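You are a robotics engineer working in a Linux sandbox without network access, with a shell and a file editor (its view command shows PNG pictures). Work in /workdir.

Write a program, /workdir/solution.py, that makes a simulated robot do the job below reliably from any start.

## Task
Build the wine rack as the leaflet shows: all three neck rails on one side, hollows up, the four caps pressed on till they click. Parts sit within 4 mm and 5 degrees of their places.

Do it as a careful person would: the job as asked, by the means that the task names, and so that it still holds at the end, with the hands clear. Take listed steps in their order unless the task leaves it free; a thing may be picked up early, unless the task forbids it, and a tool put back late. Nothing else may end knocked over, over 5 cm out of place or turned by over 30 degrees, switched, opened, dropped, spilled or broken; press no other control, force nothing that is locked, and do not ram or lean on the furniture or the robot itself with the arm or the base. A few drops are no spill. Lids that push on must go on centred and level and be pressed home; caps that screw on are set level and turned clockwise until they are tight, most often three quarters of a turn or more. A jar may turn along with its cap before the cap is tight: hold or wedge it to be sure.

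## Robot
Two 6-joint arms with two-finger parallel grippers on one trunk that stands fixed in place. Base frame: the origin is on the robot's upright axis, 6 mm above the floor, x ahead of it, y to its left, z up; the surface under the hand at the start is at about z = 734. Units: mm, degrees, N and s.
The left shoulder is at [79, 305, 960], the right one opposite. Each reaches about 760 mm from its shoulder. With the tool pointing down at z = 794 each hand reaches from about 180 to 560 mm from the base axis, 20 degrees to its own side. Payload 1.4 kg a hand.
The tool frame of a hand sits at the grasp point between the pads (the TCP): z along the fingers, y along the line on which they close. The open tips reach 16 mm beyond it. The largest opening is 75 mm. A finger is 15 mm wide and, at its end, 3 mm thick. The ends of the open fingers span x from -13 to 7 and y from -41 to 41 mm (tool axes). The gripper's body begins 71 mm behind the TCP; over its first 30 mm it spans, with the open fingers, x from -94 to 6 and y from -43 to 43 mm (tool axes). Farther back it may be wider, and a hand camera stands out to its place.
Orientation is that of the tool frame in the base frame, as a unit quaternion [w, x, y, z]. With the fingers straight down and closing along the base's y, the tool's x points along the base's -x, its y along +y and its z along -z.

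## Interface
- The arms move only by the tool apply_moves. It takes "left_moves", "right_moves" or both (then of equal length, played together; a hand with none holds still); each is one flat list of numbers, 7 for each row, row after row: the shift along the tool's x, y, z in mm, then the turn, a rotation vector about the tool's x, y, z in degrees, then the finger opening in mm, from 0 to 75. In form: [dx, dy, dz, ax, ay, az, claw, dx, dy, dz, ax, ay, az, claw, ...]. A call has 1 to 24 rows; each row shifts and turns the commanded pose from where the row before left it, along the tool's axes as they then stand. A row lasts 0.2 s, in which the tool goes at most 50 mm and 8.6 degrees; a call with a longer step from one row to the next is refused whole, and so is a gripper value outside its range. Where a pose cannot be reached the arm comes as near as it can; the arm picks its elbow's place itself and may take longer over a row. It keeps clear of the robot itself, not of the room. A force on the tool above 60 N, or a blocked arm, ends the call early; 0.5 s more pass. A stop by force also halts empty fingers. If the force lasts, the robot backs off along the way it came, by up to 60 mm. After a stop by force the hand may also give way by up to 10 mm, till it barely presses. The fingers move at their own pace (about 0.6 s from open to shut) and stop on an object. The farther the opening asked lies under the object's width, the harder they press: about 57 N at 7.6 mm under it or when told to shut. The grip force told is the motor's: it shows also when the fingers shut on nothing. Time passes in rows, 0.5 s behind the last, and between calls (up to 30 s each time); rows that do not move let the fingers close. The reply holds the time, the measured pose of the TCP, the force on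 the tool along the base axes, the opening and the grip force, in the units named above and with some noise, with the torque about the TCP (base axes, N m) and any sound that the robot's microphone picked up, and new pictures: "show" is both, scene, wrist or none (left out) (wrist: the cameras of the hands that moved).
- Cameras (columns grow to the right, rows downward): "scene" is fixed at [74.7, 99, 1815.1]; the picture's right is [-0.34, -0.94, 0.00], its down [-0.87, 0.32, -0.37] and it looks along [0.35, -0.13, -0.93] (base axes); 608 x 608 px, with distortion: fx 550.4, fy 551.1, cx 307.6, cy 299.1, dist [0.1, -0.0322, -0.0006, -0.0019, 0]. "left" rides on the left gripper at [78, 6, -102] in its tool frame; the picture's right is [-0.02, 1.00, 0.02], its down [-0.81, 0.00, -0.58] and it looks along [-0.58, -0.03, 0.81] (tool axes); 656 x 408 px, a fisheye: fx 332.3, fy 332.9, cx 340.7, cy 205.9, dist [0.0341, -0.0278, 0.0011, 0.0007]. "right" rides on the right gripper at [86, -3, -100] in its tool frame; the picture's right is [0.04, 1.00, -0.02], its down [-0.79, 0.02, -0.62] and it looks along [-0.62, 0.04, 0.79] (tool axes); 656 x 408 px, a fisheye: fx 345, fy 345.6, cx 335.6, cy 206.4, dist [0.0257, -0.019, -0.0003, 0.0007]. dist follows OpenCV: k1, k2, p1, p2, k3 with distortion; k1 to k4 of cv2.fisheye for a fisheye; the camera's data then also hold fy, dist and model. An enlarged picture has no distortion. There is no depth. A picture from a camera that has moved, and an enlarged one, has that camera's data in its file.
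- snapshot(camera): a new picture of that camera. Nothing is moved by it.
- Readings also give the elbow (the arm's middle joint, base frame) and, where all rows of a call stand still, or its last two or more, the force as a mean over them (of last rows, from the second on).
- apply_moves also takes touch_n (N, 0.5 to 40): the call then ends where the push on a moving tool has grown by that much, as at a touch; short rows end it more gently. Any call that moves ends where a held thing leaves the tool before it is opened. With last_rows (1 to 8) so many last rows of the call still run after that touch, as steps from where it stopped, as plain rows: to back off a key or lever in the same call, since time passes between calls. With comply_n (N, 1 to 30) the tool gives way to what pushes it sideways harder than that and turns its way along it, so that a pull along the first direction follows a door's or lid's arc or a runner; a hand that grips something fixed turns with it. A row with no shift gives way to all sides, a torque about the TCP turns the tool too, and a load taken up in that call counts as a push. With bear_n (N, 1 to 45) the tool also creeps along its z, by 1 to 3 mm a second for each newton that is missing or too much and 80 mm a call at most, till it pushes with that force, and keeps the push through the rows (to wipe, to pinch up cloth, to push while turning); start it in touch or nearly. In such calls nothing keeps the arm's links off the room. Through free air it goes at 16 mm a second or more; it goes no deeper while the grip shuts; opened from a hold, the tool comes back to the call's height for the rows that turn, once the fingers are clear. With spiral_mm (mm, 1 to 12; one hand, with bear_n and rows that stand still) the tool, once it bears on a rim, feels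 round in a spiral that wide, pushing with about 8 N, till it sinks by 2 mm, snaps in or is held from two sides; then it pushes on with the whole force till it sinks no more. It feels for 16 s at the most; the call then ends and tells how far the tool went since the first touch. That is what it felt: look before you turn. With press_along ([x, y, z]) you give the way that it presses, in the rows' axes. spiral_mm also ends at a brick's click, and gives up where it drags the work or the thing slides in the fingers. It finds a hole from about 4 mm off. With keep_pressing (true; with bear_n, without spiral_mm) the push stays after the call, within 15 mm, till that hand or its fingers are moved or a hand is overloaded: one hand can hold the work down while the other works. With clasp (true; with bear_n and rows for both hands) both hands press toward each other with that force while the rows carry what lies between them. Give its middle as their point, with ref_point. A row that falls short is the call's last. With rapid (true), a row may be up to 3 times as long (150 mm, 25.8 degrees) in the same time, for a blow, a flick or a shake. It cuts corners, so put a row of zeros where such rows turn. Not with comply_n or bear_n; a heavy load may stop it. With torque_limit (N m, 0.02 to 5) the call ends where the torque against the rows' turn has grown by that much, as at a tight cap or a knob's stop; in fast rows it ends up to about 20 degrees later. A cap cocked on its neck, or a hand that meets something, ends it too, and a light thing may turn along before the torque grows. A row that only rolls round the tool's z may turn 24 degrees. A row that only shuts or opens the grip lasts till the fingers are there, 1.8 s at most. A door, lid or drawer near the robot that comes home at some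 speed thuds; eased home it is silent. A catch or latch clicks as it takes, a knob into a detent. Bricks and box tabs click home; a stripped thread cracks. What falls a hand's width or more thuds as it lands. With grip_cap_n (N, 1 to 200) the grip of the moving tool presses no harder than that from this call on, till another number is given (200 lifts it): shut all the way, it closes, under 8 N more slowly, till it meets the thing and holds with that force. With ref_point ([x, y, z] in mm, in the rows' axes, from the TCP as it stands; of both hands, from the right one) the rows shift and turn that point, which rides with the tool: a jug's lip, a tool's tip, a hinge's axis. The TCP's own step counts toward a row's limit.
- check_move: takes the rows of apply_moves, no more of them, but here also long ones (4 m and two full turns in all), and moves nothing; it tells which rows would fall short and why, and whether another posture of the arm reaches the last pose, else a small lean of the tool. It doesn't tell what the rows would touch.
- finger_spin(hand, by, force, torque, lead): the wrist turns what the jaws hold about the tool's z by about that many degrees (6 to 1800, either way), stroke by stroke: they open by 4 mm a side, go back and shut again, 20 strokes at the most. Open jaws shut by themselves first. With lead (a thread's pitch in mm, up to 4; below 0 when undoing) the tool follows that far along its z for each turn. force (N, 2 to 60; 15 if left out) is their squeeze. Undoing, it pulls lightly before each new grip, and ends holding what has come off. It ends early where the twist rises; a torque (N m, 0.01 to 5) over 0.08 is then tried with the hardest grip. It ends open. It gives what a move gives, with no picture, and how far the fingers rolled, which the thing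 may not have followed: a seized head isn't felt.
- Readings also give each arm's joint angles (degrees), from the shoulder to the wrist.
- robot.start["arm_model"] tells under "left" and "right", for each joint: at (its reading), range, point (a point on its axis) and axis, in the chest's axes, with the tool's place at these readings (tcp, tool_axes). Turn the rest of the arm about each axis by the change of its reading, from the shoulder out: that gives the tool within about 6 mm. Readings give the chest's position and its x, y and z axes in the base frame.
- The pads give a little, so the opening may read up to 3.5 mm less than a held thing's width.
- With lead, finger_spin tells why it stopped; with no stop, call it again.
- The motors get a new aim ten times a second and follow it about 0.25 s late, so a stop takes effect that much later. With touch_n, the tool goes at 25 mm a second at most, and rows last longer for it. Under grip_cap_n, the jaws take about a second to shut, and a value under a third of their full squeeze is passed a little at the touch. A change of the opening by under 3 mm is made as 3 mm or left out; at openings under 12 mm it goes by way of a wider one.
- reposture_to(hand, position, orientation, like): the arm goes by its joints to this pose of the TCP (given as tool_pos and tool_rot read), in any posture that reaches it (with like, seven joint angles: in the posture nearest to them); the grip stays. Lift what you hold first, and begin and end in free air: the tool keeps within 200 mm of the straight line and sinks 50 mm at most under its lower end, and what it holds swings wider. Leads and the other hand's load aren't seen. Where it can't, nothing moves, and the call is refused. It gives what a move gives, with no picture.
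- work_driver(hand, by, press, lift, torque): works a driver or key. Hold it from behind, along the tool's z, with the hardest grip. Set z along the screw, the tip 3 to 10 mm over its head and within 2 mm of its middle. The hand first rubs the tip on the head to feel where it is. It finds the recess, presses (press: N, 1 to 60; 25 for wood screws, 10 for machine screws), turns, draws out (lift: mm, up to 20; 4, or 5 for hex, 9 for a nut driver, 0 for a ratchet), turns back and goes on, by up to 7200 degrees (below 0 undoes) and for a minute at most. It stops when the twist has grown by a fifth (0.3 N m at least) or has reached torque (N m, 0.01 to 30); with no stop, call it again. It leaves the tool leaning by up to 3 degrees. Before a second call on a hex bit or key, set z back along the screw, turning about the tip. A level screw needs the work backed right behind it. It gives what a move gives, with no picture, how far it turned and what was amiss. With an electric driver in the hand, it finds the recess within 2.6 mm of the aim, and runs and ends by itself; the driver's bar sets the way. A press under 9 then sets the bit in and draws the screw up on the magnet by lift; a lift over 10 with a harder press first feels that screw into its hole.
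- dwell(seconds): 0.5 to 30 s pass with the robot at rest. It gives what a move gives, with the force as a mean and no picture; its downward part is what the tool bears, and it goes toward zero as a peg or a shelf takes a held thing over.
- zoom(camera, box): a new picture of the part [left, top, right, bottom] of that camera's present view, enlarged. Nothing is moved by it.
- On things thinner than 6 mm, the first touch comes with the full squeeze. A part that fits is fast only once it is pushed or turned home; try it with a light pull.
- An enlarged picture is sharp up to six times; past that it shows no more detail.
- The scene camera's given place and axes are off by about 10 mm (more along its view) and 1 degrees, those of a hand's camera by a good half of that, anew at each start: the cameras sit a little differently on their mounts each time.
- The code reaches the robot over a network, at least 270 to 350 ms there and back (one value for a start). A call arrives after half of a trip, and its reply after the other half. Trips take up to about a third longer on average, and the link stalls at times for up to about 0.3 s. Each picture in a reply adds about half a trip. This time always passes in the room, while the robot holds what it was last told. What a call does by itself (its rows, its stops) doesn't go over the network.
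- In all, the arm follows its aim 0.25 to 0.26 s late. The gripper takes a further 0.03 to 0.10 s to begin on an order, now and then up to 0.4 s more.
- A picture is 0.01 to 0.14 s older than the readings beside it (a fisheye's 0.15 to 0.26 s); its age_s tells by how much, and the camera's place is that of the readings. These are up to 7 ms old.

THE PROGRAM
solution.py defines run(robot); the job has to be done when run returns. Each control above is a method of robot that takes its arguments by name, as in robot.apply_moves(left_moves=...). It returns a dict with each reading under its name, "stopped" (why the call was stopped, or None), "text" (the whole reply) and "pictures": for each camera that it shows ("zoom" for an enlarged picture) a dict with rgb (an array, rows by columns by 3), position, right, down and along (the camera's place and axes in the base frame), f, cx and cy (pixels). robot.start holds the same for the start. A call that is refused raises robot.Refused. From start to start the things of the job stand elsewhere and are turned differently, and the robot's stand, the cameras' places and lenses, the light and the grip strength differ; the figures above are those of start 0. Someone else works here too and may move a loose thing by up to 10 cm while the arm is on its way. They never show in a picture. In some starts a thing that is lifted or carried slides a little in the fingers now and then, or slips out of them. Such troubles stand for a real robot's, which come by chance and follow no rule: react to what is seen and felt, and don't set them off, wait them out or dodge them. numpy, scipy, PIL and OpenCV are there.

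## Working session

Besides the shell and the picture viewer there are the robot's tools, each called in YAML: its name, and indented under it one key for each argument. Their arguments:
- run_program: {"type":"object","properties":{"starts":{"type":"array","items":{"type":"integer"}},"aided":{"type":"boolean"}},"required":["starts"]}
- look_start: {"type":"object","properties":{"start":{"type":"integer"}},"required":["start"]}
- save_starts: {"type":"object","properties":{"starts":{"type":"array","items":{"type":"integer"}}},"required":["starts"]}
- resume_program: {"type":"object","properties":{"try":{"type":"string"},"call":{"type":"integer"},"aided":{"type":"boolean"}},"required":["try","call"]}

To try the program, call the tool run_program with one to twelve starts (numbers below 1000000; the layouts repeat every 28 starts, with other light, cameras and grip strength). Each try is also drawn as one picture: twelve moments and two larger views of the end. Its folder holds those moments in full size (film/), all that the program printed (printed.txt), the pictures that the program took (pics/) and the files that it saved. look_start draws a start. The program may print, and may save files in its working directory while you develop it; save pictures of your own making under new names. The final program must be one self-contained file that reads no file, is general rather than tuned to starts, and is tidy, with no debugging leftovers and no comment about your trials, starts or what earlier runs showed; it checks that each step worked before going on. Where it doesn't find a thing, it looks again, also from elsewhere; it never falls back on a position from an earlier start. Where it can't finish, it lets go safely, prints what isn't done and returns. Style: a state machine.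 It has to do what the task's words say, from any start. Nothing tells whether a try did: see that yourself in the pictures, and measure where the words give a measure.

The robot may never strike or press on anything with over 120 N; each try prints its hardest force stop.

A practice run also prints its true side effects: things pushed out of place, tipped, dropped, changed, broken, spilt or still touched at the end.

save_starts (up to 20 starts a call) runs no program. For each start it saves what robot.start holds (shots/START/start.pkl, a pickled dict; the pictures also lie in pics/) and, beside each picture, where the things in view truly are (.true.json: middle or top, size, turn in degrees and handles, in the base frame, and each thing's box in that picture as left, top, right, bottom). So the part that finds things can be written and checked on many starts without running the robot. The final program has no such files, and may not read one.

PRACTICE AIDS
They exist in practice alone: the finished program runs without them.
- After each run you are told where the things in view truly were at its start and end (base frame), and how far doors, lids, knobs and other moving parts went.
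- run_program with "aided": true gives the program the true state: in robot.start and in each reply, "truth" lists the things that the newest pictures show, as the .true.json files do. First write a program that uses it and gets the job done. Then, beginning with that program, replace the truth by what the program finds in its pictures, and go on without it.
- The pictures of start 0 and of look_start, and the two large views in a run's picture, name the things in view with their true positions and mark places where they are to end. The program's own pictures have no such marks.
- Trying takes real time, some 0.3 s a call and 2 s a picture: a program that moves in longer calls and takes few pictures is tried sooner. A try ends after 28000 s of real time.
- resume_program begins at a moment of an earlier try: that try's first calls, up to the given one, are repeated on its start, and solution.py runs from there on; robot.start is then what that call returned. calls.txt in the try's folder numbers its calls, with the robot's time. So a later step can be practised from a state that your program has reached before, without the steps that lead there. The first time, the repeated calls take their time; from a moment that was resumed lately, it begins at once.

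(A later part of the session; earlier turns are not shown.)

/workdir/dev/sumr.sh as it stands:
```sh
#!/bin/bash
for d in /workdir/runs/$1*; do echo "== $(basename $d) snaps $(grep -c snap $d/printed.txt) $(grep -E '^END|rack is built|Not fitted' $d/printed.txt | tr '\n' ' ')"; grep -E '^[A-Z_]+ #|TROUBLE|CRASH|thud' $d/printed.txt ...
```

```bash
cd /workdir; ls runs | tail -8; bash dev/sumr.sh 035 200 12
```

```text
033_start212
033_start213
034_start201
035_start199
035_start206
035_start208
035_start211
035_start213
== 035_start199 snaps 0 Not fitted: 3 x neck rail, 3 x bottle rail, 4 x lower upright, 4 x upper upright, 2 x side tie, 4 x cap END t508 cpu111 
CARRY #54 done 0 t392 
TROUBLE a pose was out of reach ['carry_', 'move', 'send']
CARRY #62 done 0 t425 
TROUBLE something holds up the right hand ['carry_', 'carry', 'travel', 'follow', 'check_free']
CHOOSE #80 done 0 t474 
SEARCH #80 done 0 t474 
CHOOSE #85 done 0 t495 
TROUBLE no part can be brought to its place ['choose', 'choose']
CHOOSE #87 done 0 t501 
TROUBLE no part can be brought to its place ['choose', 'choose']
CHOOSE #89 done 0 t503 
TROUBLE no part can be brought to its place ['choose', 'choose']
== 035_start206 snaps 0 Not fitted: 3 x neck rail, 3 x bottle rail, 4 x lower upright, 4 x upper upright, 2 x side tie, 4 x cap END t682 cpu146 
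CHOOSE #54 done 0 t404 
SEARCH #54 done 0 t404 
CHOOSE #76 done 0 t480 
SEARCH #76 done 0 t480 
CARRY #101 done 0 t584 
TROUBLE a pose was out of reach ['carry_', 'move', 'send']
CHOOSE #123 done 0 t641 
SEARCH #123 done 0 t641 
CHOOSE #130 done 0 t668 
TROUBLE no part can be brought to its place ['choose', 'choose']
CHOOSE #132 done 0 t674 
TROUBLE no part can be brought to its place ['choose', 'choose']
== 035_start208 snaps 0 Not fitted: 3 x neck rail, 3 x bottle rail, 4 x lower upright, 4 x upper upright, 2 x side tie, 4 x cap END t760 cpu175 
CHOOSE #54 done 0 t415 
SEARCH #54 done 0 t415 
CHOOSE #88 done 0 t568 
SEARCH #88 done 0 t568 
CARRY #109 done 0 t672 
  113 r4 gap59.8 F[-0.0 -0.3 -0.1] goal[-0.6 -0.2 30.4 13.4 38.0 -0.2] heard: thud 
CHOOSE #116 done 0 t699 
SEARCH #116 done 0 t699 
CHOOSE #124 done 0 t739 
TROUBLE no part can be brought to its place ['choose', 'choose']
CHOOSE #126 done 0 t746 
TROUBLE no part can be brought to its place ['choose', 'choose']
== 035_start211 snaps 0 Not fitted: 3 x neck rail, 3 x bottle rail, 4 x lower upright, 4 x upper upright, 2 x side tie, 4 x cap END t501 cpu111 
CHOOSE #55 done 0 t365 
SEARCH #55 done 0 t365 
CHOOSE #78 done 0 t466 
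SEARCH #78 done 0 t466 
CHOOSE #83 done 0 t486 
TROUBLE no part can be brought to its place ['choose', 'choose']
CHOOSE #85 done 0 t492 
TROUBLE no part can be brought to its place ['choose', 'choose']
CHOOSE #87 done 0 t494 
TROUBLE no part can be brought to its place ['choose', 'choose']
CHOOSE #89 done 0 t496 
TROUBLE no part can be brought to its place ['choose', 'choose']
== 035_start213 snaps 0 Not fitted: 3 x neck rail, 3 x bottle rail, 4 x lower upright, 4 x upper upright, 2 x side tie, 4 x cap END t710 cpu226 
CHOOSE #56 done 0 t447 
SEARCH #56 done 0 t447 
CHOOSE #69 done 0 t496 
TROUBLE no part can be brought to its place ['choose', 'choose']
CHOOSE #71 done 0 t536 
TROUBLE no part can be brought to its place ['choose', 'choose']
CHOOSE #73 done 0 t568 
TROUBLE no part can be brought to its place ['choose', 'choose']
CHOOSE #75 done 0 t603 
TROUBLE no part can be brought to its place ['choose', 'choose']
CHOOSE #77 done 0 t639 
TROUBLE no part can be brought to its place ['choose', 'choose']
```

```bash
cd /workdir; cat dev/x_drop.py; cat dev/build.py; cat dev/t64.py; wc -l src/*.py
```

```text
_T = dict(todo=None, drop=False, n=0)
_choose, _carry = Job.choose, Job.carry
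def choose(self):
    w = self.world
    if _T['todo'] is None:
        k = int(abs(self.arms.robot.start['left_tool_pos'][0]) * 10) % 4
        _T['todo'] = list(np.roll(['lower upright', RAILS[k % 2], 'cap', 'side tie'], k))
        sort_uprights(w); self.sorted = True
    self.planned = True
    if self.troubles >= 7: return self.report
    if not lacking(w, KIT) and not any(p.kind in FALLEN for p in w.parts):
        if not _T['todo']: return self.finish
        kind = _T['todo'].pop(0); self.troubles = 0
        es = [e for e in (self.planner.clear_away(p) for p in w.parts if p.kind == kind) if e and not e.raking]
        if not es: return self.choose
        self.errand = min(es); _T['drop'] = True
        print('TEST', kind)
        return self.reach
    return _choose(self)
def carry_(self):
    if not _T['drop']: return _carry(self)
    _T['drop'] = False
    e = self.errand; k = e.part.kind
    for h, a in [(40, 55), (40, -55), (60, 40), (60, -40), (60, 25), (60, -25), (60, 0)]:
        g = self.world.grip(e.part)
        R = twist(np.r_[0, 0, 0, (g[:3, 1] if k in ROUND else X) * a * (.5 if k in UPRIGHTS else 1.3 if k == 'side tie' else 1)])
        try:
            self.travel(e.side, shift(z=h * (1 if k in RAILS else .5)) @ self.goal() @ R @ g, e.part); print('DROP', k, h, a); break
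        except Trouble as t: pass
    self.arms.set_fingers(60, e.side); self.arms.send({e.side: []}, rest=10)
    self.arms.move(e.side, shift(z=40) @ self.world.hand(e.side))
    return self.lose(e.part)
Job.choose, Job.carry = choose, carry_
"""build.py            -> dev/sol.py only
build.py final      -> solution.py
build.py dbg [RESUME=path] [STOP=expr of job,name,done]"""
import glob,sys
src='\n\n'.join(open(f).read().strip('\n')+'\n' for f in sorted(glob.glob('/workdir/src/*.py')))
tail=open('/workdir/dev/debug_tail.py').read()
open('/workdir/dev/sol.py','w').write(src)
open('/workdir/dev/soldbg.py','w').write(src+'\n\n'+tail)
for a in sys.argv[2:]:
    k,v=a.split('=',1)
    if k=='RESUME': tail=tail.replace('RESUME = None',f"RESUME = '/workdir/runs/{v}'")
    if k=='STOP': tail=tail.replace('STOP = None',f'STOP = lambda job, name, done: {v}')
    if k=='EXTRA': src+='\n\n'+open(v).read()
if len(sys.argv)>1: open('/workdir/solution.py','w').write(src if sys.argv[1]=='final' else src+'\n\n'+tail)
# t64.py run call [nviews]: redo the search offline from the recorded views, then plan
from rt import *
import sys,time
run,c=sys.argv[1],int(sys.argv[2]);R=rec(run);j=ck(run,c);w=j.world;P=j.planner
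es=sol.edge_score
def spy(kind,poses,*a):
    s=es(kind,poses,*a)
    if len(a)==5 and s[0]>.35: log.append(f'{kind} {poses[0][:2,3].round()} {s[0]:.2f}')
    return s
sol.edge_score=spy
V=[]
for n in [n for n in R if n>c and R[n][3]['pictures']][:int(sys.argv[3]) if len(sys.argv)>3 else 10]:
    v=getview(run,R,n);w.moved(v.side,v.reading);w.prepare(v);w.observe(v);V.append(v)
    if len(V)>1:
        t=time.time();log=[];find_parts(w,V,P.room);print(n,lacking(w,KIT),f'{time.time()-t:.1f}s',sorted(set(log)))
        if not lacking(w,KIT): break
p=w.parts[-1];print(p.kind,w.pose(p)[:3,3])
mont([drawf(w,v,600/v.size[0]) for v in V[-2:]],'/workdir/v/a.png',2,1,[0,1])
if p.kind in FALLEN:
    t=time.time();e=P.clear_away(p);print(f'{time.time()-t:.1f}s',e.cost,e.side,e.spot[:3,3],'q',w.joints(e.side,(e.spot@e.turn@e.grip)[None]),'pick',w.joints(e.side,(w.pose(p)@e.grip)[None]))
    19 src/00_head.py
   145 src/10_geometry.py
   220 src/20_shapes.py
   118 src/30_view.py
   348 src/40_world.py
   230 src/50_find.py
   461 src/60_plan.py
   112 src/70_arms.py
   418 src/80_job.py
  2071 total
```

```bash
cd /workdir; cat src/00_head.py src/10_geometry.py src/20_shapes.py
```

```text
"""Builds the wine rack of the leaflet with two soft arms and their hand cameras.

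Outlines of the parts are fitted to the hand cameras' pictures. One Kalman filter holds
the places of all parts together with the errors of the arms' own readings, so every
picture sharpens both. A state machine (Job) works through the leaflet part by part.
Units are mm, degrees and N; poses are 4 x 4 matrices in the robot's base frame.
"""
import copy
import itertools
from collections import Counter
from dataclasses import dataclass
from functools import cached_property

import cv2
import numpy as np
from scipy import ndimage
from scipy.optimize import linear_sum_assignment
from scipy.sparse.csgraph import dijkstra
from scipy.spatial.transform import Rotation
# ---------------------------------------------------------------- rigid motions

X, Y, Z = np.eye(3)
RAD = np.pi / 180
inv = np.linalg.inv


def norm(v):
    return np.linalg.norm(v, axis=-1)


def unit(v):
    return v / (norm(v)[..., None] + 1e-12)


def shift(x=0., y=0., z=0.):
    """Translation; arrays give a stack of poses."""
    p = np.stack(np.broadcast_arrays(x, y, z), -1)
    T = np.tile(np.eye(4), p.shape[:-1] + (1, 1))
    T[..., :3, 3] = p
    return T


def turn(axis, angle):
    """Rotation about 'x', 'y' or 'z'; an array of angles gives a stack of poses."""
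    i, j = {'x': (1, 2), 'y': (2, 0), 'z': (0, 1)}[axis]
    c, s = np.cos(np.radians(angle)), np.sin(np.radians(angle))
    T = np.tile(np.eye(4), np.shape(angle) + (1, 1))
    T[..., i, i], T[..., i, j], T[..., j, i], T[..., j, j] = c, -s, s, c
    return T


def twist(v):
    """Pose from a shift and a rotation vector."""
    T = shift(*v[:3])
    T[:3, :3] = Rotation.from_rotvec(v[3:], degrees=True).as_matrix()
    return T


def untwist(T):
    return np.r_[T[:3, 3], Rotation.from_matrix(T[:3, :3]).as_rotvec(degrees=True)]


def carry(T, points):
    """The points moved by a pose, or by each of a stack of poses."""
    origin = T[:3, 3] if T.ndim == 2 else T[..., None, :3, 3]
    return np.asarray(points, float) @ np.swapaxes(T[..., :3, :3], -1, -2) + origin


def between(a, b, step):
    """Poses on the straight way from a (left out) to b, at most step mm or step / 5 degrees apart."""
    motion = untwist(inv(a) @ b)
    n = int(max(norm(motion[:3]), 5 * norm(motion[3:])) / step) + 1
    return [a @ twist(motion * (i + 1) / n) for i in range(n)]


def flat(T, z=None):
    """The pose laid level, at its own height or at this one."""
    return shift(*T[:2, 3], T[2, 3] if z is None else z) @ turn('z', np.degrees(np.arctan2(T[1, 0], T[0, 0])))


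def scaled(T, scale):
    return shift(*(scale - 1) * T[:3, 3]) @ T


def adjoint(T):
    """Maps a small motion in the frame T (mm, degrees) to a screw of the base frame."""
    R, A = T[:3, :3], np.zeros((6, 6))
    A[:3, :3], A[3:, 3:] = R, R * RAD
    A[:3, 3:] = np.cross(T[:3, 3], R.T).T * RAD
    return A


def grid(*axes):
    """All combinations of the given values, as one flat array for each axis."""
    return [a.ravel() for a in np.meshgrid(*axes, indexing='ij')]


def in_batches(function, items, size):
    """Applies a function to an array bit by bit, which saves memory."""
    return np.concatenate([[]] + [function(items[i:i + size]) for i in range(0, len(items), size)])


# ---------------------------------------------------------------- arm kinematics

SIDES, OTHER = {'left': 1, 'right': -1}, {'left': 'right', 'right': 'left'}
FOOT = {side: np.array([60., 300 * sign, 960]) for side, sign in SIDES.items()}
SHOULDER, UPPER_ARM, FOREARM, CRANK, WRIST = 20., 264., 252.24, 13.76, 74.
TOOL = np.array([44., 0, 166.3])
JOINT_LOW = np.array([-148., -88, 27, -88, -88, -118])
JOINT_HIGH = np.array([148., 118, 175, 88, 88, 118])
LINK_WEIGHTS = np.array([13.7, 9.8, 4.9, 9.8])
JOINT_TRAVEL = np.array([7, 7, 6, 4, 3, 2])     # about how many mm a degree of each joint moves the hand


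def joints_for(side, T):
    """Joint angles that put the tool at T; NaN where the arm is too short."""
    wrist = T[..., :3, 3] - T[..., :3, :3] @ TOOL - FOOT[side]
    azimuth = np.degrees(np.arctan2(wrist[..., 1], wrist[..., 0]))
    L = turn('z', -azimuth) @ T
    pitch = np.arctan2(L[..., 0, 2], L[..., 2, 2]) % (2 * np.pi)
    c, s = np.cos(pitch), np.sin(pitch)
    sway = np.arcsin(np.clip(L[..., 1, 2], -1, 1))
    roll = np.arctan2(s * L[..., 2, 1] - c * L[..., 0, 1], c * L[..., 0, 0] - s * L[..., 2, 0])
    r, z = norm(wrist[..., :2]) - SHOULDER - WRIST * s, wrist[..., 2] - WRIST * c
    cosine = (r * r + z * z - UPPER_ARM ** 2 - FOREARM ** 2) / (2 * UPPER_ARM * FOREARM)
    bend = np.arccos(np.where(np.abs(cosine) <= 1, cosine, np.nan))
    lift = np.arctan2(r, z) - np.arctan2(FOREARM * np.sin(bend), UPPER_ARM + FOREARM * np.cos(bend))
    elbow = bend + CRANK * RAD
    return np.degrees(np.stack([azimuth * RAD, lift, elbow, pitch - lift - elbow, -sway, roll], -1))


def links_at(side, q):
    """The frames of the six joints and of the tool for the joint angles q."""
    q = np.moveaxis(q, -1, 0)
    steps = [shift(*FOOT[side]) @ turn('z', q[0]), shift(SHOULDER) @ turn('y', q[1]),
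             shift(z=UPPER_ARM) @ turn('y', q[2] - CRANK), shift(z=FOREARM) @ turn('y', q[3] + CRANK),
             shift(z=WRIST) @ turn('x', q[4]), turn('z', q[5]), shift(*TOOL)]
    return list(itertools.accumulate(steps, np.matmul))


def joint_screws(links):
    """The screw by which a degree of each joint moves the hand, one to a column."""
    axes = [T[..., :3, i] * RAD for T, i in zip(links, (2, 1, 1, 1, 0, 2))]
    return np.stack([np.concatenate([np.cross(T[..., :3, 3], axis), axis], -1) for T, axis in zip(links, axes)], -1)


def weight_torques(links):
    """What the arm's own weight puts on joints 2 to 5, in N m."""
    points = [T[..., :3, 3] for T in links[1:5]]
    axes = [T[..., :3, i] for T, i in zip(links[1:], (1, 1, 1, 0))]
    masses = np.array([(points[0] + points[1]) / 2, (points[1] + points[2]) / 2,
                       points[3], points[3] + 60 * links[5][..., :3, 2]])
    moments = [np.tensordot(LINK_WEIGHTS[j:], masses[j:] - point, 1) for j, point in enumerate(points)]
    return np.stack([np.cross(moment, axis)[..., 2] / 1000 for moment, axis in zip(moments, axes)], -1)


def joint_room(q):
    """Degrees left to the nearest joint limit; negative if out of reach."""
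    return np.nan_to_num(np.minimum(q - JOINT_LOW, JOINT_HIGH - q).min(-1), nan=-90)


def tool_pose(x, y, z, yaw=0., tilt=0.):
    """Fingers down, the camera looking toward yaw, then the tips swung that way by tilt."""
    return shift(x, y, z) @ turn('z', yaw) @ turn('y', 180 - tilt)
# ---------------------------------------------------------------- shapes
# An edge is sampled in short pieces: [middle, direction times length, normal, normal].
# The normals are those of the two faces that meet there, times the faces' widths.

def straight_edge(a, b, normal_1, normal_2, step=6):
    a, b = np.asarray(a, float), np.asarray(b, float)
    n = max(1, round(norm(b - a) / step))
    return [[a + (i + .5) / n * (b - a), (b - a) / n, normal_1, normal_2] for i in range(n)]


def round_edge(centre, radius, normal_1, normal_2, n=18):
    """A level circle; its normals are given as (outward, upward)."""
    spokes = turn('z', np.arange(n) * 360 / n)[:, :3, 0]
    return [[centre + radius * u, np.cross(Z, u) * 2 * np.pi * radius / n,
             normal_1[0] * u + normal_1[1] * Z, normal_2[0] * u + normal_2[1] * Z] for u in spokes]


def outside(excess):
    """Signed distance to a box, from a point's excess over it along each axis."""
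    return norm(np.maximum(excess, 0)) + np.minimum(excess.max(-1), 0)


class Bar:
    """A flat-bottomed solid along x whose top follows the heights zs."""

    def __init__(self, xs, zs, width):
        self.xs, self.zs = np.array(xs, float), np.array(zs, float)
        self.low = np.array([xs[0], -width / 2, 0])
        self.high = np.array([xs[-1], width / 2, max(zs)])
        corners = np.c_[np.r_[xs[0], xs, xs[-1]], np.zeros(len(xs) + 2), np.r_[0, zs, 0]]
        sides = np.roll(corners, -1, 0) - corners
        normals, half = np.cross(sides, Y), width / 2 * Y
        self.edges = []
        for i, (corner, side, normal) in enumerate(zip(corners, sides, normals)):
            for out in (half, -half):
                self.edges += straight_edge(corner + out, corner + side + out,
                                            unit(normal) * width, unit(out) * min(zs))
            if unit(normal) @ unit(normals[i - 1]) < .85:
                self.edges += straight_edge(corner - half, corner + half, unit(normal) * min(zs),
                                            unit(normals[i - 1]) * min(zs), 4 + width / 100)

    def hides(self, points, rays, reach):
        a, b = (self.low - points) / rays, (self.high - points) / rays
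        enter = np.maximum(np.minimum(a, b).max(1), 1)
        leave = np.minimum(np.maximum(a, b).min(1), reach)
        hit = (enter < leave) & ((points[:, 2] < self.high[2] - 1.5) | (rays[:, 2] < 0))    # the holes' rims show
        inner = points[hit, None] + rays[hit, None] * np.linspace(enter[hit], leave[hit], 9).T[..., None]
        hit[hit] = (inner[..., 2] < np.interp(inner[..., 0], self.xs, self.zs)).any(1)
        return hit

    def distance(self, points):
        return outside(np.maximum(self.low - points, points - self.high))


class Rod:
    """An upright round solid with a profile of (radius, height) that narrows at the top.

    A small crease says that its circles show only where they bound it.
    """

    def __init__(self, profile, x=0, y=0, crease=1., facets=24):
        self.axis, profile = np.array([x, y, 0.]), np.array(profile, float)
        self.radius, self.bottom, self.top = profile[:, 0].max(), profile[0, 1], profile[-1, 1]
        self.foot, self.shoulder = profile[profile[:, 0] == self.radius, 1]
        sides = np.diff(profile, axis=0)
        normals = np.vstack([[0, -20], np.c_[sides[:, 1], -sides[:, 0]], [0, profile[-1, 0]]])
        self.edges = []
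        for (radius, z), below, above in zip(profile, normals, normals[1:]):
            self.edges += round_edge(self.axis + z * Z, radius, crease * below, crease * above)
        for a, b, normal in zip(profile, profile[1:], unit(normals[1:]) / 100):
            for angle in np.arange(facets) * 360 / facets:
                here, before, after = (np.array([turn('z', angle + k * 180 / facets)[:3, 0], Z])
                                       for k in (0, -1, 1))
                self.edges += straight_edge(self.axis + a @ here, self.axis + b @ here,
                                            normal @ before, normal @ after, 5)

    def hides(self, points, rays, reach):
        points = points - self.axis
        a, b = (self.foot - points[:, 2]) / rays[:, 2], (self.shoulder - points[:, 2]) / rays[:, 2]
        enter, leave = np.maximum(np.minimum(a, b), .7), np.minimum(np.maximum(a, b), reach)
        nearest = np.clip(-(points * rays)[:, :2].sum(1) / (rays ** 2)[:, :2].sum(1), enter, leave)
        return (enter < leave) & (norm((points + rays * nearest[:, None])[:, :2]) < .98 * self.radius)

    def distance(self, points):
        z = points[..., 2]
        return outside(np.stack([norm((points - self.axis)[..., :2]) - self.radius,
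                                 np.maximum(self.bottom - z, z - self.top)], -1))


@dataclass
class Moved:
    """A solid at another pose."""
    solid: object
    pose: np.ndarray

    def hides(self, points, rays, reach):
        return self.solid.hides(carry(inv(self.pose), points), rays @ self.pose[:3, :3], reach)

    def distance(self, points):
        return self.solid.distance(carry(inv(self.pose), points))


class Shape:
    """A part at its nominal size; the origin is the middle of its underside."""

    def __init__(self, size, solids, holes=()):
        self.size, self.solids = np.array(size, float), solids
        rims = [round_edge(np.array([x, 0, size[2] - 1.2]), 6.25, (-1, 2.5), (-1, 2.5)) for x in holes]
        self.edges = np.concatenate([solid.edges for solid in solids] + rims)

    @cached_property
    def box(self):
        return np.transpose(grid((-.5, .5), (-.5, .5), (0, 1))) * self.size


class Fallen(Shape):
    """The shape of a kind after a quarter turn: a bar rolls about its x, a round part falls along it."""

    def __init__(self, before):
        shape, self.before, self.rolls = SHAPES[before], before, before not in ROUND
        rotation = turn('x' if self.rolls else 'y', 90)
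        box = carry(rotation, shape.box)
        self.size, self.pose = np.ptp(box, axis=0), shift(*-box.mean(0)[:2], -box[:, 2].min()) @ rotation
        self.solids = [Moved(solid, self.pose) for solid in shape.solids]
        self.edges = shape.edges @ rotation[:3, :3].T
        self.edges[:, 0] += self.pose[:3, 3]

    @property
    def righted(self):
        """Where it is let go to stand as before. A bar has a finger under it, so it only passes its tipping point."""
        _, width, height = SHAPES[self.before].size
        slant = turn('x', .65 * self.rolls * np.degrees(np.arctan2(width, height)))
        return shift(y=-width / 2) @ slant @ shift(y=width / 2) @ inv(self.pose)


PEG_X, PEG_Y, PEG_RADIUS, PEG_LENGTH = 112., 80., 6., 58.
BOARD, RAIL, SLEEVE, TIE, CAP = 18., 34., 70., 12., 22.
CORNERS = [(i * PEG_X, j * PEG_Y) for i in (-1, 1) for j in (-1, 1)]


def peg(foot, x=0, y=0):
    top = foot + PEG_LENGTH
    return Rod([(PEG_RADIUS, foot), (PEG_RADIUS, top - 1.8), (PEG_RADIUS - 1.8, top)], x, y)


def rail(radius, depth):
    """A rail with two round hollows of this radius and depth."""
    x = radius * np.sin(np.linspace(-1, 1, 11) * np.arccos(1 - depth / radius))
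    z = RAIL - depth + radius - np.sqrt(radius ** 2 - x ** 2)
    bar = Bar(np.r_[-130, x - 50, x + 50, 130], np.r_[RAIL, z, z, RAIL], 22)
    return Shape((260, 22, RAIL), [bar], (-PEG_X, PEG_X))


RAILS, UPRIGHTS = ('neck rail', 'bottle rail'), ('lower upright', 'upper upright')
BARS, ROUND = (*RAILS, 'side tie'), (*UPRIGHTS, 'cap')
KIT = {'base': 1, **dict.fromkeys(RAILS, 3), **dict.fromkeys(UPRIGHTS, 4), 'side tie': 2, 'cap': 4}
SHAPES = {
    'base': Shape((270, 194, BOARD + PEG_LENGTH), [Bar((-134.5, 134.5), (17.5, 17.5), 193)]
                  + [peg(BOARD, x, y) for x, y in CORNERS]),
    'neck rail': rail(17, 10),
    'bottle rail': rail(40, 16),
    **dict.fromkeys(UPRIGHTS, Shape((22, 22, SLEEVE + PEG_LENGTH),
                                    [Rod([(10.9, 0), (10.9, SLEEVE - 1), (9.9, SLEEVE)]), peg(SLEEVE)])),
    'side tie': Shape((194, 22, TIE), [Bar((-97, 97), (TIE, TIE), 22)], (-PEG_Y, PEG_Y)),
    'cap': Shape((26, 26, CAP), [Rod([(10.6, 0), (12.75, 4), (12.75, 15), (6, CAP)], crease=.001)]),
}
SHAPES.update({'fallen ' + kind: Fallen(kind) for kind in BARS + ROUND})
SHAPES.update({'upturned ' + kind: Fallen('fallen ' + kind) for kind in RAILS})
FALLEN = [kind for kind in SHAPES if kind not in KIT]


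def proper(kind):
    """The kind that a part is when it stands as it should."""
    return proper(SHAPES[kind].before) if kind in FALLEN else kind


@dataclass(eq=False)
class Seat:
    """A place in the rack: its pose in the base's frame, and how far the pegs stand above that."""
    kind: str
    anchor: np.ndarray
    depth: float
    part: object = None


def leaflet():
    """The steps of the leaflet in their order, each a list of seats."""
    steps, stub = [], PEG_LENGTH - RAIL
    for tier, z in enumerate(BOARD + (RAIL + SLEEVE) * np.arange(3)):
        if tier:
            steps.append([Seat(UPRIGHTS[tier - 1], shift(x, y, z - SLEEVE), stub) for x, y in CORNERS])
        steps.append([Seat(kind, shift(0, y, z), PEG_LENGTH) for kind, y in zip(RAILS, (-PEG_Y, PEG_Y))])
    steps.append([Seat('side tie', shift(x, 0, z + RAIL) @ turn('z', 90), stub) for x in (-PEG_X, PEG_X)])
    return steps + [[Seat('cap', shift(x, y, z + RAIL + TIE), stub - TIE) for x, y in CORNERS]]


# The shelf and the pedestals that the arms stand on.
SHELF, SHELF_PLACE = Bar((-140, 156), (60, 60), 920), np.array([0, 0, 812.])
PEDESTALS = [Rod([(60, 872), (60, 1020)], *foot[:2]) for foot in FOOT.values()]

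# Balls that fill the upper arm, the forearm and the wrist: x, y, z and radius in the frame of each link.
ARM_BALLS = {1: [(0, 0, z, 42) for z in (0, 53, 106, 159, 212)],
             2: [(0, 0, 0, 50), (-25, 0, 55, 48), (-18, 0, 110, 40), (-10, 0, 160, 38), (0, 0, 210, 40)],
             3: [(0, 0, 0, 46), (0, 0, 40, 38), (-62, 0, 50, 38), (-62, 0, 78, 38)]}

# Cross-sections of a finger in the tool frame: z, front x, rear x, thickness.
FINGER = np.array([[16, 6, -5, 3], [-13.8, 6, -32, 8], [-36, 6, -60, 17], [-50, 6, -97, 23], [-90, 6, -97, 26]])


def finger_corners(sign, gap):
    """For each cross-section: inner front, inner rear, outer rear and outer front corner."""
    return np.array([[(x, sign * (gap / 2 + y), z) for x, y in ((front, 0), (rear, 0), (rear, thick), (front, thick))]
                     for z, front, rear, thick in FINGER])


def finger_edges(gap):
    """The edges that bound the fingers as their own camera sees them."""
    lines = np.array([[(5.6, 2.39, 16), (5.72, 7.67, -13.8)], [(5.72, 7.67, -13.8), (5.9, 19.35, -42)],
                      [(-2.9, -.71, 16), (-55.2, 2.47, -42)]]) + gap / 2 * Y
    return np.concatenate([straight_edge(a, b, X, -X, 3)[1:-1] for a, b in np.r_[lines, lines * (1, -1, 1)]])
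```

```bash
cd /workdir; cat src/50_find.py
```

```text
# ---------------------------------------------------------------- finding the parts

CELL = 3.
MAP = np.stack(np.meshgrid(np.arange(60, 1020, CELL), np.arange(-690, 900, CELL), indexing='ij'), -1)
HOLDER_HEIGHT, HOLDER_PITCH = 8., 56.      # of the plate that the uprights come on


def table_redness(views):
    """The redness under which one camera shows the table, its least red large area."""
    counts, bins = np.histogram(np.concatenate([view.redness()[view.open] for view in views]), 150, (-1.2, .3))
    counts = ndimage.gaussian_filter1d(counts.astype(float), 3)
    peaks = (counts == ndimage.maximum_filter1d(counts, 15)) & (counts > .15 * counts.max())
    return bins[np.argmax(peaks)] + .13


def cover_map(world, views, height):
    """For each cell: 0 where bare table shows, 1 where only unknown things do, NaN where nothing does."""
    points = np.dstack([MAP, np.full(MAP.shape[:2], world.table + height)]).astype(np.float32)
    shown = [view.lookup(view.open * (1 + view.bare.astype(np.uint8)), view.project(points)) for view in views]
    cover = np.where(np.max(shown, 0) == 2, 0, np.nan).astype(np.float32)
    cover[MAP[..., 0] < SHELF.high[0] + 20] = np.nan
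    for value, code in ((0, 2), (1, 1)):
        for view, codes in zip(views, shown):
            ask = np.isnan(cover) & (codes == code)
            ask[ask] = ~world.hidden(view.pose[:3, 3], points[ask])
            cover[ask] = value
    return cover


def on_map(values, points):
    i = np.clip((points[..., :2] - MAP[0, 0]) / CELL + .5, 0, np.array(values.shape) - 1).astype(int)
    return values[i[..., 0], i[..., 1]]


def distance_to(cells):
    """Signed distance of each cell from a region of the map."""
    outer, inner = (cv2.distanceTransform(c.astype(np.uint8), cv2.DIST_L2, 5) for c in (~cells, cells))
    return CELL * np.clip(outer - inner, -1e3, 1e3)


def box_mean(image, length, width, yaw):
    """The mean of a map over a turned rectangle round each cell."""
    n = int(np.hypot(length, width) / 2 / CELL)
    offsets = CELL * np.stack(np.mgrid[-n:n + 1, -n:n + 1], -1) @ turn('z', yaw)[:2, :2]
    kernel = (np.abs(offsets) <= (length / 2, width / 2)).all(-1).astype(np.float32)
    return cv2.filter2D(image, -1, kernel / kernel.sum())


def footprint(cover, size, yaw, rim):
    """For each cell: the cover inside a rectangle of this size, and in a band round it."""
    inner, tight, wide = (box_mean(cover, *(size + extra), yaw) for extra in (-rim, rim, 3 * rim))
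    share = float(np.prod(size + rim) / np.prod(size + 3 * rim))
    return inner, (wide - share * tight) / (1 - share)


def edge_score(kind, poses, scale, views, pieces, smeared, hidden=None):
    """For each pose of a part: how much of its outline, less what is hidden, lies on edges of the pictures."""
    edges = SHAPES[kind].edges
    found = expected = 0
    for view in views:
        in_camera = inv(view.pose) @ poses
        eyes = -(in_camera[:, None, :3, 3] @ in_camera[:, :3, :3])[:, 0] / scale
        shown, bounding = visible_pieces(edges, eyes, view.focal[0])
        sums = np.cumsum(shown * (.5 + .5 * bounding) * norm(edges[:, 1]))
        ends = sums[len(edges) - 1::len(edges)]
        lengths = np.diff(ends, prepend=0)
        picks = np.searchsorted(sums, ends[:, None] - lengths[:, None] * (np.arange(pieces) + .5) / pieces)
        middle, step = (edges[:, k][picks % len(edges)] * scale for k in (0, 1))
        uv = view.pixels(carry(in_camera, middle))
        direction = view.pixels(carry(in_camera, middle + unit(step))) - uv
        weight = view.lookup(view.open, uv) * norm(direction) / pieces
        if hidden:
            weight[weight > 0] *= ~hidden(view.pose[:3, 3], carry(poses, middle)[weight > 0])
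        found += (weight * view.edge_support(uv, direction, smeared)).sum(1)
        expected += weight.sum(1)
    return found / (expected + .1)


def climb(world, kind, pose, views):
    """Nudges a pose on the table to where its outline fits best. Gives the score and the pose."""
    for width in (5, 2, 1.2, .7, .35):
        x, y, yaw = np.c_[np.zeros(3), width * world.random.normal(size=(3, 40))]
        if width > 2 and kind not in ROUND:
            (x, y), yaw = 2 * x * pose[:2, :1], 0
        tries = shift(*pose[:2, 3]) @ shift(x, y) @ turn('z', yaw / 2) @ shift(*-pose[:2, 3]) @ pose
        score = edge_score(kind, tries, world.scale, views, 100, width > 1.5)
        pose = tries[score.argmax()]
    return score.max(), pose


def guess_base(world, view):
    """The large rectangle with bare table round it that is most like the base: score and pose."""
    yaws = np.arange(0, 180, 6)
    cover = np.nan_to_num(cover_map(world, [view], BOARD), nan=.55)
    prints = (footprint(cover, SHAPES['base'].size[:2] * world.scale, yaw, 24) for yaw in yaws)
    score = np.array([2 * inside[::2, ::2] - around[::2, ::2] - 1 for inside, around in prints])
    k, i, j = np.unravel_index(np.argsort(-score, axis=None)[:1500], score.shape)
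    poses = shift(*MAP[2 * i, 2 * j].T, world.table) @ turn('z', yaws[k])
    score = score[k, i, j] + in_batches(lambda some: edge_score('base', some, world.scale, [view], 80, True), poses, 200)
    return score.max(), poses[score.argmax()]


def vacant(world, poses):
    return world.distance(poses[..., :3, 3] + 10 * Z, world.resting()) > 7


def search(world, kinds, views, cover, floor):
    """Yields (pose, kind) for parts of these kinds on the covered cells, the clearest first."""
    size = SHAPES[kinds[0]].size[:2] * world.scale
    yaws = np.arange(0, 180 if kinds[0] in KIT else 360, 180 if kinds[0] in ROUND else 3)
    cover, places = np.nan_to_num(cover, nan=.8), []
    for yaw in yaws:
        inside, around = footprint(cover, size, yaw, 8)
        fit = (inside > (.88 if kinds[0] in KIT else .8)) & ((around < .85) | (floor > 0))
        places.append(np.c_[MAP[fit], np.full(fit.sum(), yaw), around[fit] + world.random.random(fit.sum())])
    places = np.concatenate(places)
    x, y, yaw, _ = places[np.argsort(places[:, 3])[:20000]].T
    poses = shift(x, y, world.table + on_map(floor, np.c_[x, y])) @ turn('z', yaw)
    poses = poses[vacant(world, poses)]
    score = in_batches(lambda some: edge_score(kinds[0], some, world.scale, views, 24, True), poses, 400)
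    while len(poses):
        best = score.argmax()
        fit = max(((*climb(world, kind, poses[best], views), kind) for kind in kinds), key=lambda f: f[0])
        yield fit[1:]
        apart = (np.abs(carry(inv(fit[1]), poses[:, :3, 3])[:, :2]) > .9 * size).any(1)
        apart[best] = False
        poses, score = poses[apart], score[apart]


class Room:
    """Distance maps of what is not a part: the table's rim, the uprights' holder, tall things, the wall."""

    def __init__(self, cover, uprights):
        regions, _ = ndimage.label(distance_to(cover == 0) < -8)
        sizes = np.bincount(regions.ravel())
        bare = MAP[(regions > 0) & (sizes[regions] > .05 * sizes[1:].max())]
        corners = cv2.boxPoints(cv2.minAreaRect(bare.astype(np.float32)))
        middles = (corners + np.roll(corners, 1, 0)) / 2
        normals = unit(middles - corners.mean(0))
        beyond = MAP @ normals.T - (middles * normals).sum(1) - 8
        self.rim = -beyond.max(-1)
        large = distance_to(distance_to((cover == 1) & (self.rim > 0)) < -33) < 38
        cells = np.zeros(cover.shape, bool)
        for place in uprights:
            cells |= norm(MAP - place[:2]) < 75
        self.holder = distance_to(ndimage.binary_opening(cells & (cover != 0) & (self.rim > 0), np.ones((15, 15))))
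        self.tall = distance_to(large & (cover != 0) & ~cells)
        self.wall = -beyond[..., normals[:, 1].argmax()]


def calibrate_cameras(world, views):
    """Fits the fingers in the mean of each camera's pictures, where all else is washed out."""
    for side in SIDES:
        own = [view for view in views if view.side == side]
        mean = copy.copy(own[0])
        mean.rgb, mean.gap = np.mean([view.rgb for view in own], 0), np.mean([view.gap for view in own])
        mean.grain = np.inf     # lifted shadows would make the dark fingers look thinner
        world.mounts[side] = inv(mean.reading) @ mean.pose
        world.observe(mean)
        for view in own:
            view.mask_hand(world.mount(side))
        world.table_redness[side] = table_redness(own)
        for view in own:
            world.prepare(view)


def find_base(world, views):
    """Finds the base with each hand's camera, and by it the errors of both arms. None if it doesn't show."""
    twins = []
    for side in SIDES:
        world.parts.clear()
        guesses = sorted(((*guess_base(world, view), view) for view in views if view.side == side),
                         key=lambda guess: -guess[0])
        twins.append(world.add('base', guesses[0][1], 25 * ON_TABLE))
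        for doubt, (_, _, view) in itertools.product((12, 4), guesses):
            world.observe(view, doubt)
    world.fuse(*twins)
    for side in SIDES:
        length, share = np.transpose([world.observe(view)[twins[1]] for view in views if view.side == side])
        if length @ share <= .6 * length.sum():
            return None
    return twins[1]


def lacking(world, kinds):
    return sum(KIT[kind] for kind in kinds) - sum(proper(part.kind) in kinds for part in world.parts)


def places_of(world, kinds):
    return np.array([world.pose(part)[:2, 3] for part in world.parts if part.kind in kinds])


def find_parts(world, views, known_room=None):
    """Adds the parts of the kit that are still lacking and show in the views. Gives the room round them."""
    for kinds in (RAILS, UPRIGHTS, ('side tie',), ('cap',), ()):
        if not lacking(world, kinds) and (kinds or known_room):
            continue
        cover = cover_map(world, views, 4)
        room = known_room or Room(cover, places_of(world, UPRIGHTS))
        if not kinds:
            return room
        cover[(room.rim < -10) | (room.tall < 5) & (kinds[0] in ('side tie', 'cap'))] = 0
        floor = np.zeros(cover.shape)
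        sought = [search(world, (kind,), views, cover * (room.holder > 0), floor) for kind in FALLEN
                  if known_room and proper(kind) in kinds and lacking(world, (proper(kind),))]
        if kinds == UPRIGHTS:
            cover = cover * cover_map(world, views, SLEEVE)
            floor = HOLDER_HEIGHT * ((room.holder < 0) | (known_room is None))
        fits = [fit for found in (search(world, kinds, views, cover, floor), *sought)
                for fit in itertools.islice(found, 2 * lacking(world, kinds) + 2)]
        for least in (.6, .55 if kinds[0] in BARS else .45):    # the clear ones first, as they may hide the others
            scores = [edge_score(kind, pose[None], world.scale, views, 100, False, world.hidden)[0]
                      - .08 * (kind in FALLEN) for pose, kind in fits if lacking(world, kinds)]
            for score, (pose, kind) in sorted(zip(scores, fits), key=lambda fit: -fit[0]):
                if kind in UPRIGHTS:
                    kind = max(UPRIGHTS, key=lambda twin: lacking(world, (twin,)))
                if score > least and lacking(world, (proper(kind),)) and vacant(world, pose):
                    world.add(kind, pose, 1.5 * ON_TABLE + np.array([0, 0, 1, .4, .4, 0]) * (kind in UPRIGHTS))


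def sort_uprights(world):
    """The uprights look alike, but come in two rows: the lower ones in front, and behind those that take the caps."""
    places, fits = places_of(world, UPRIGHTS), []
    slots = np.transpose(grid((-.5, .5), (-1.5, -.5, .5, 1.5))) * HOLDER_PITCH * world.scale
    for turned in slots @ turn('z', np.arange(-88, 90, 4))[:, :2, :2]:
        cost = np.minimum(norm(places[:, None] - places.mean(0) - turned), .7 * HOLDER_PITCH) ** 2
        i, j = linear_sum_assignment(cost)
        fits.append((cost[i, j].sum(), (slots[j, 0] > 0).tolist()))
    for part, behind in zip([part for part in world.parts if part.kind in UPRIGHTS], min(fits)[1]):
        part.kind = UPRIGHTS[behind]
```

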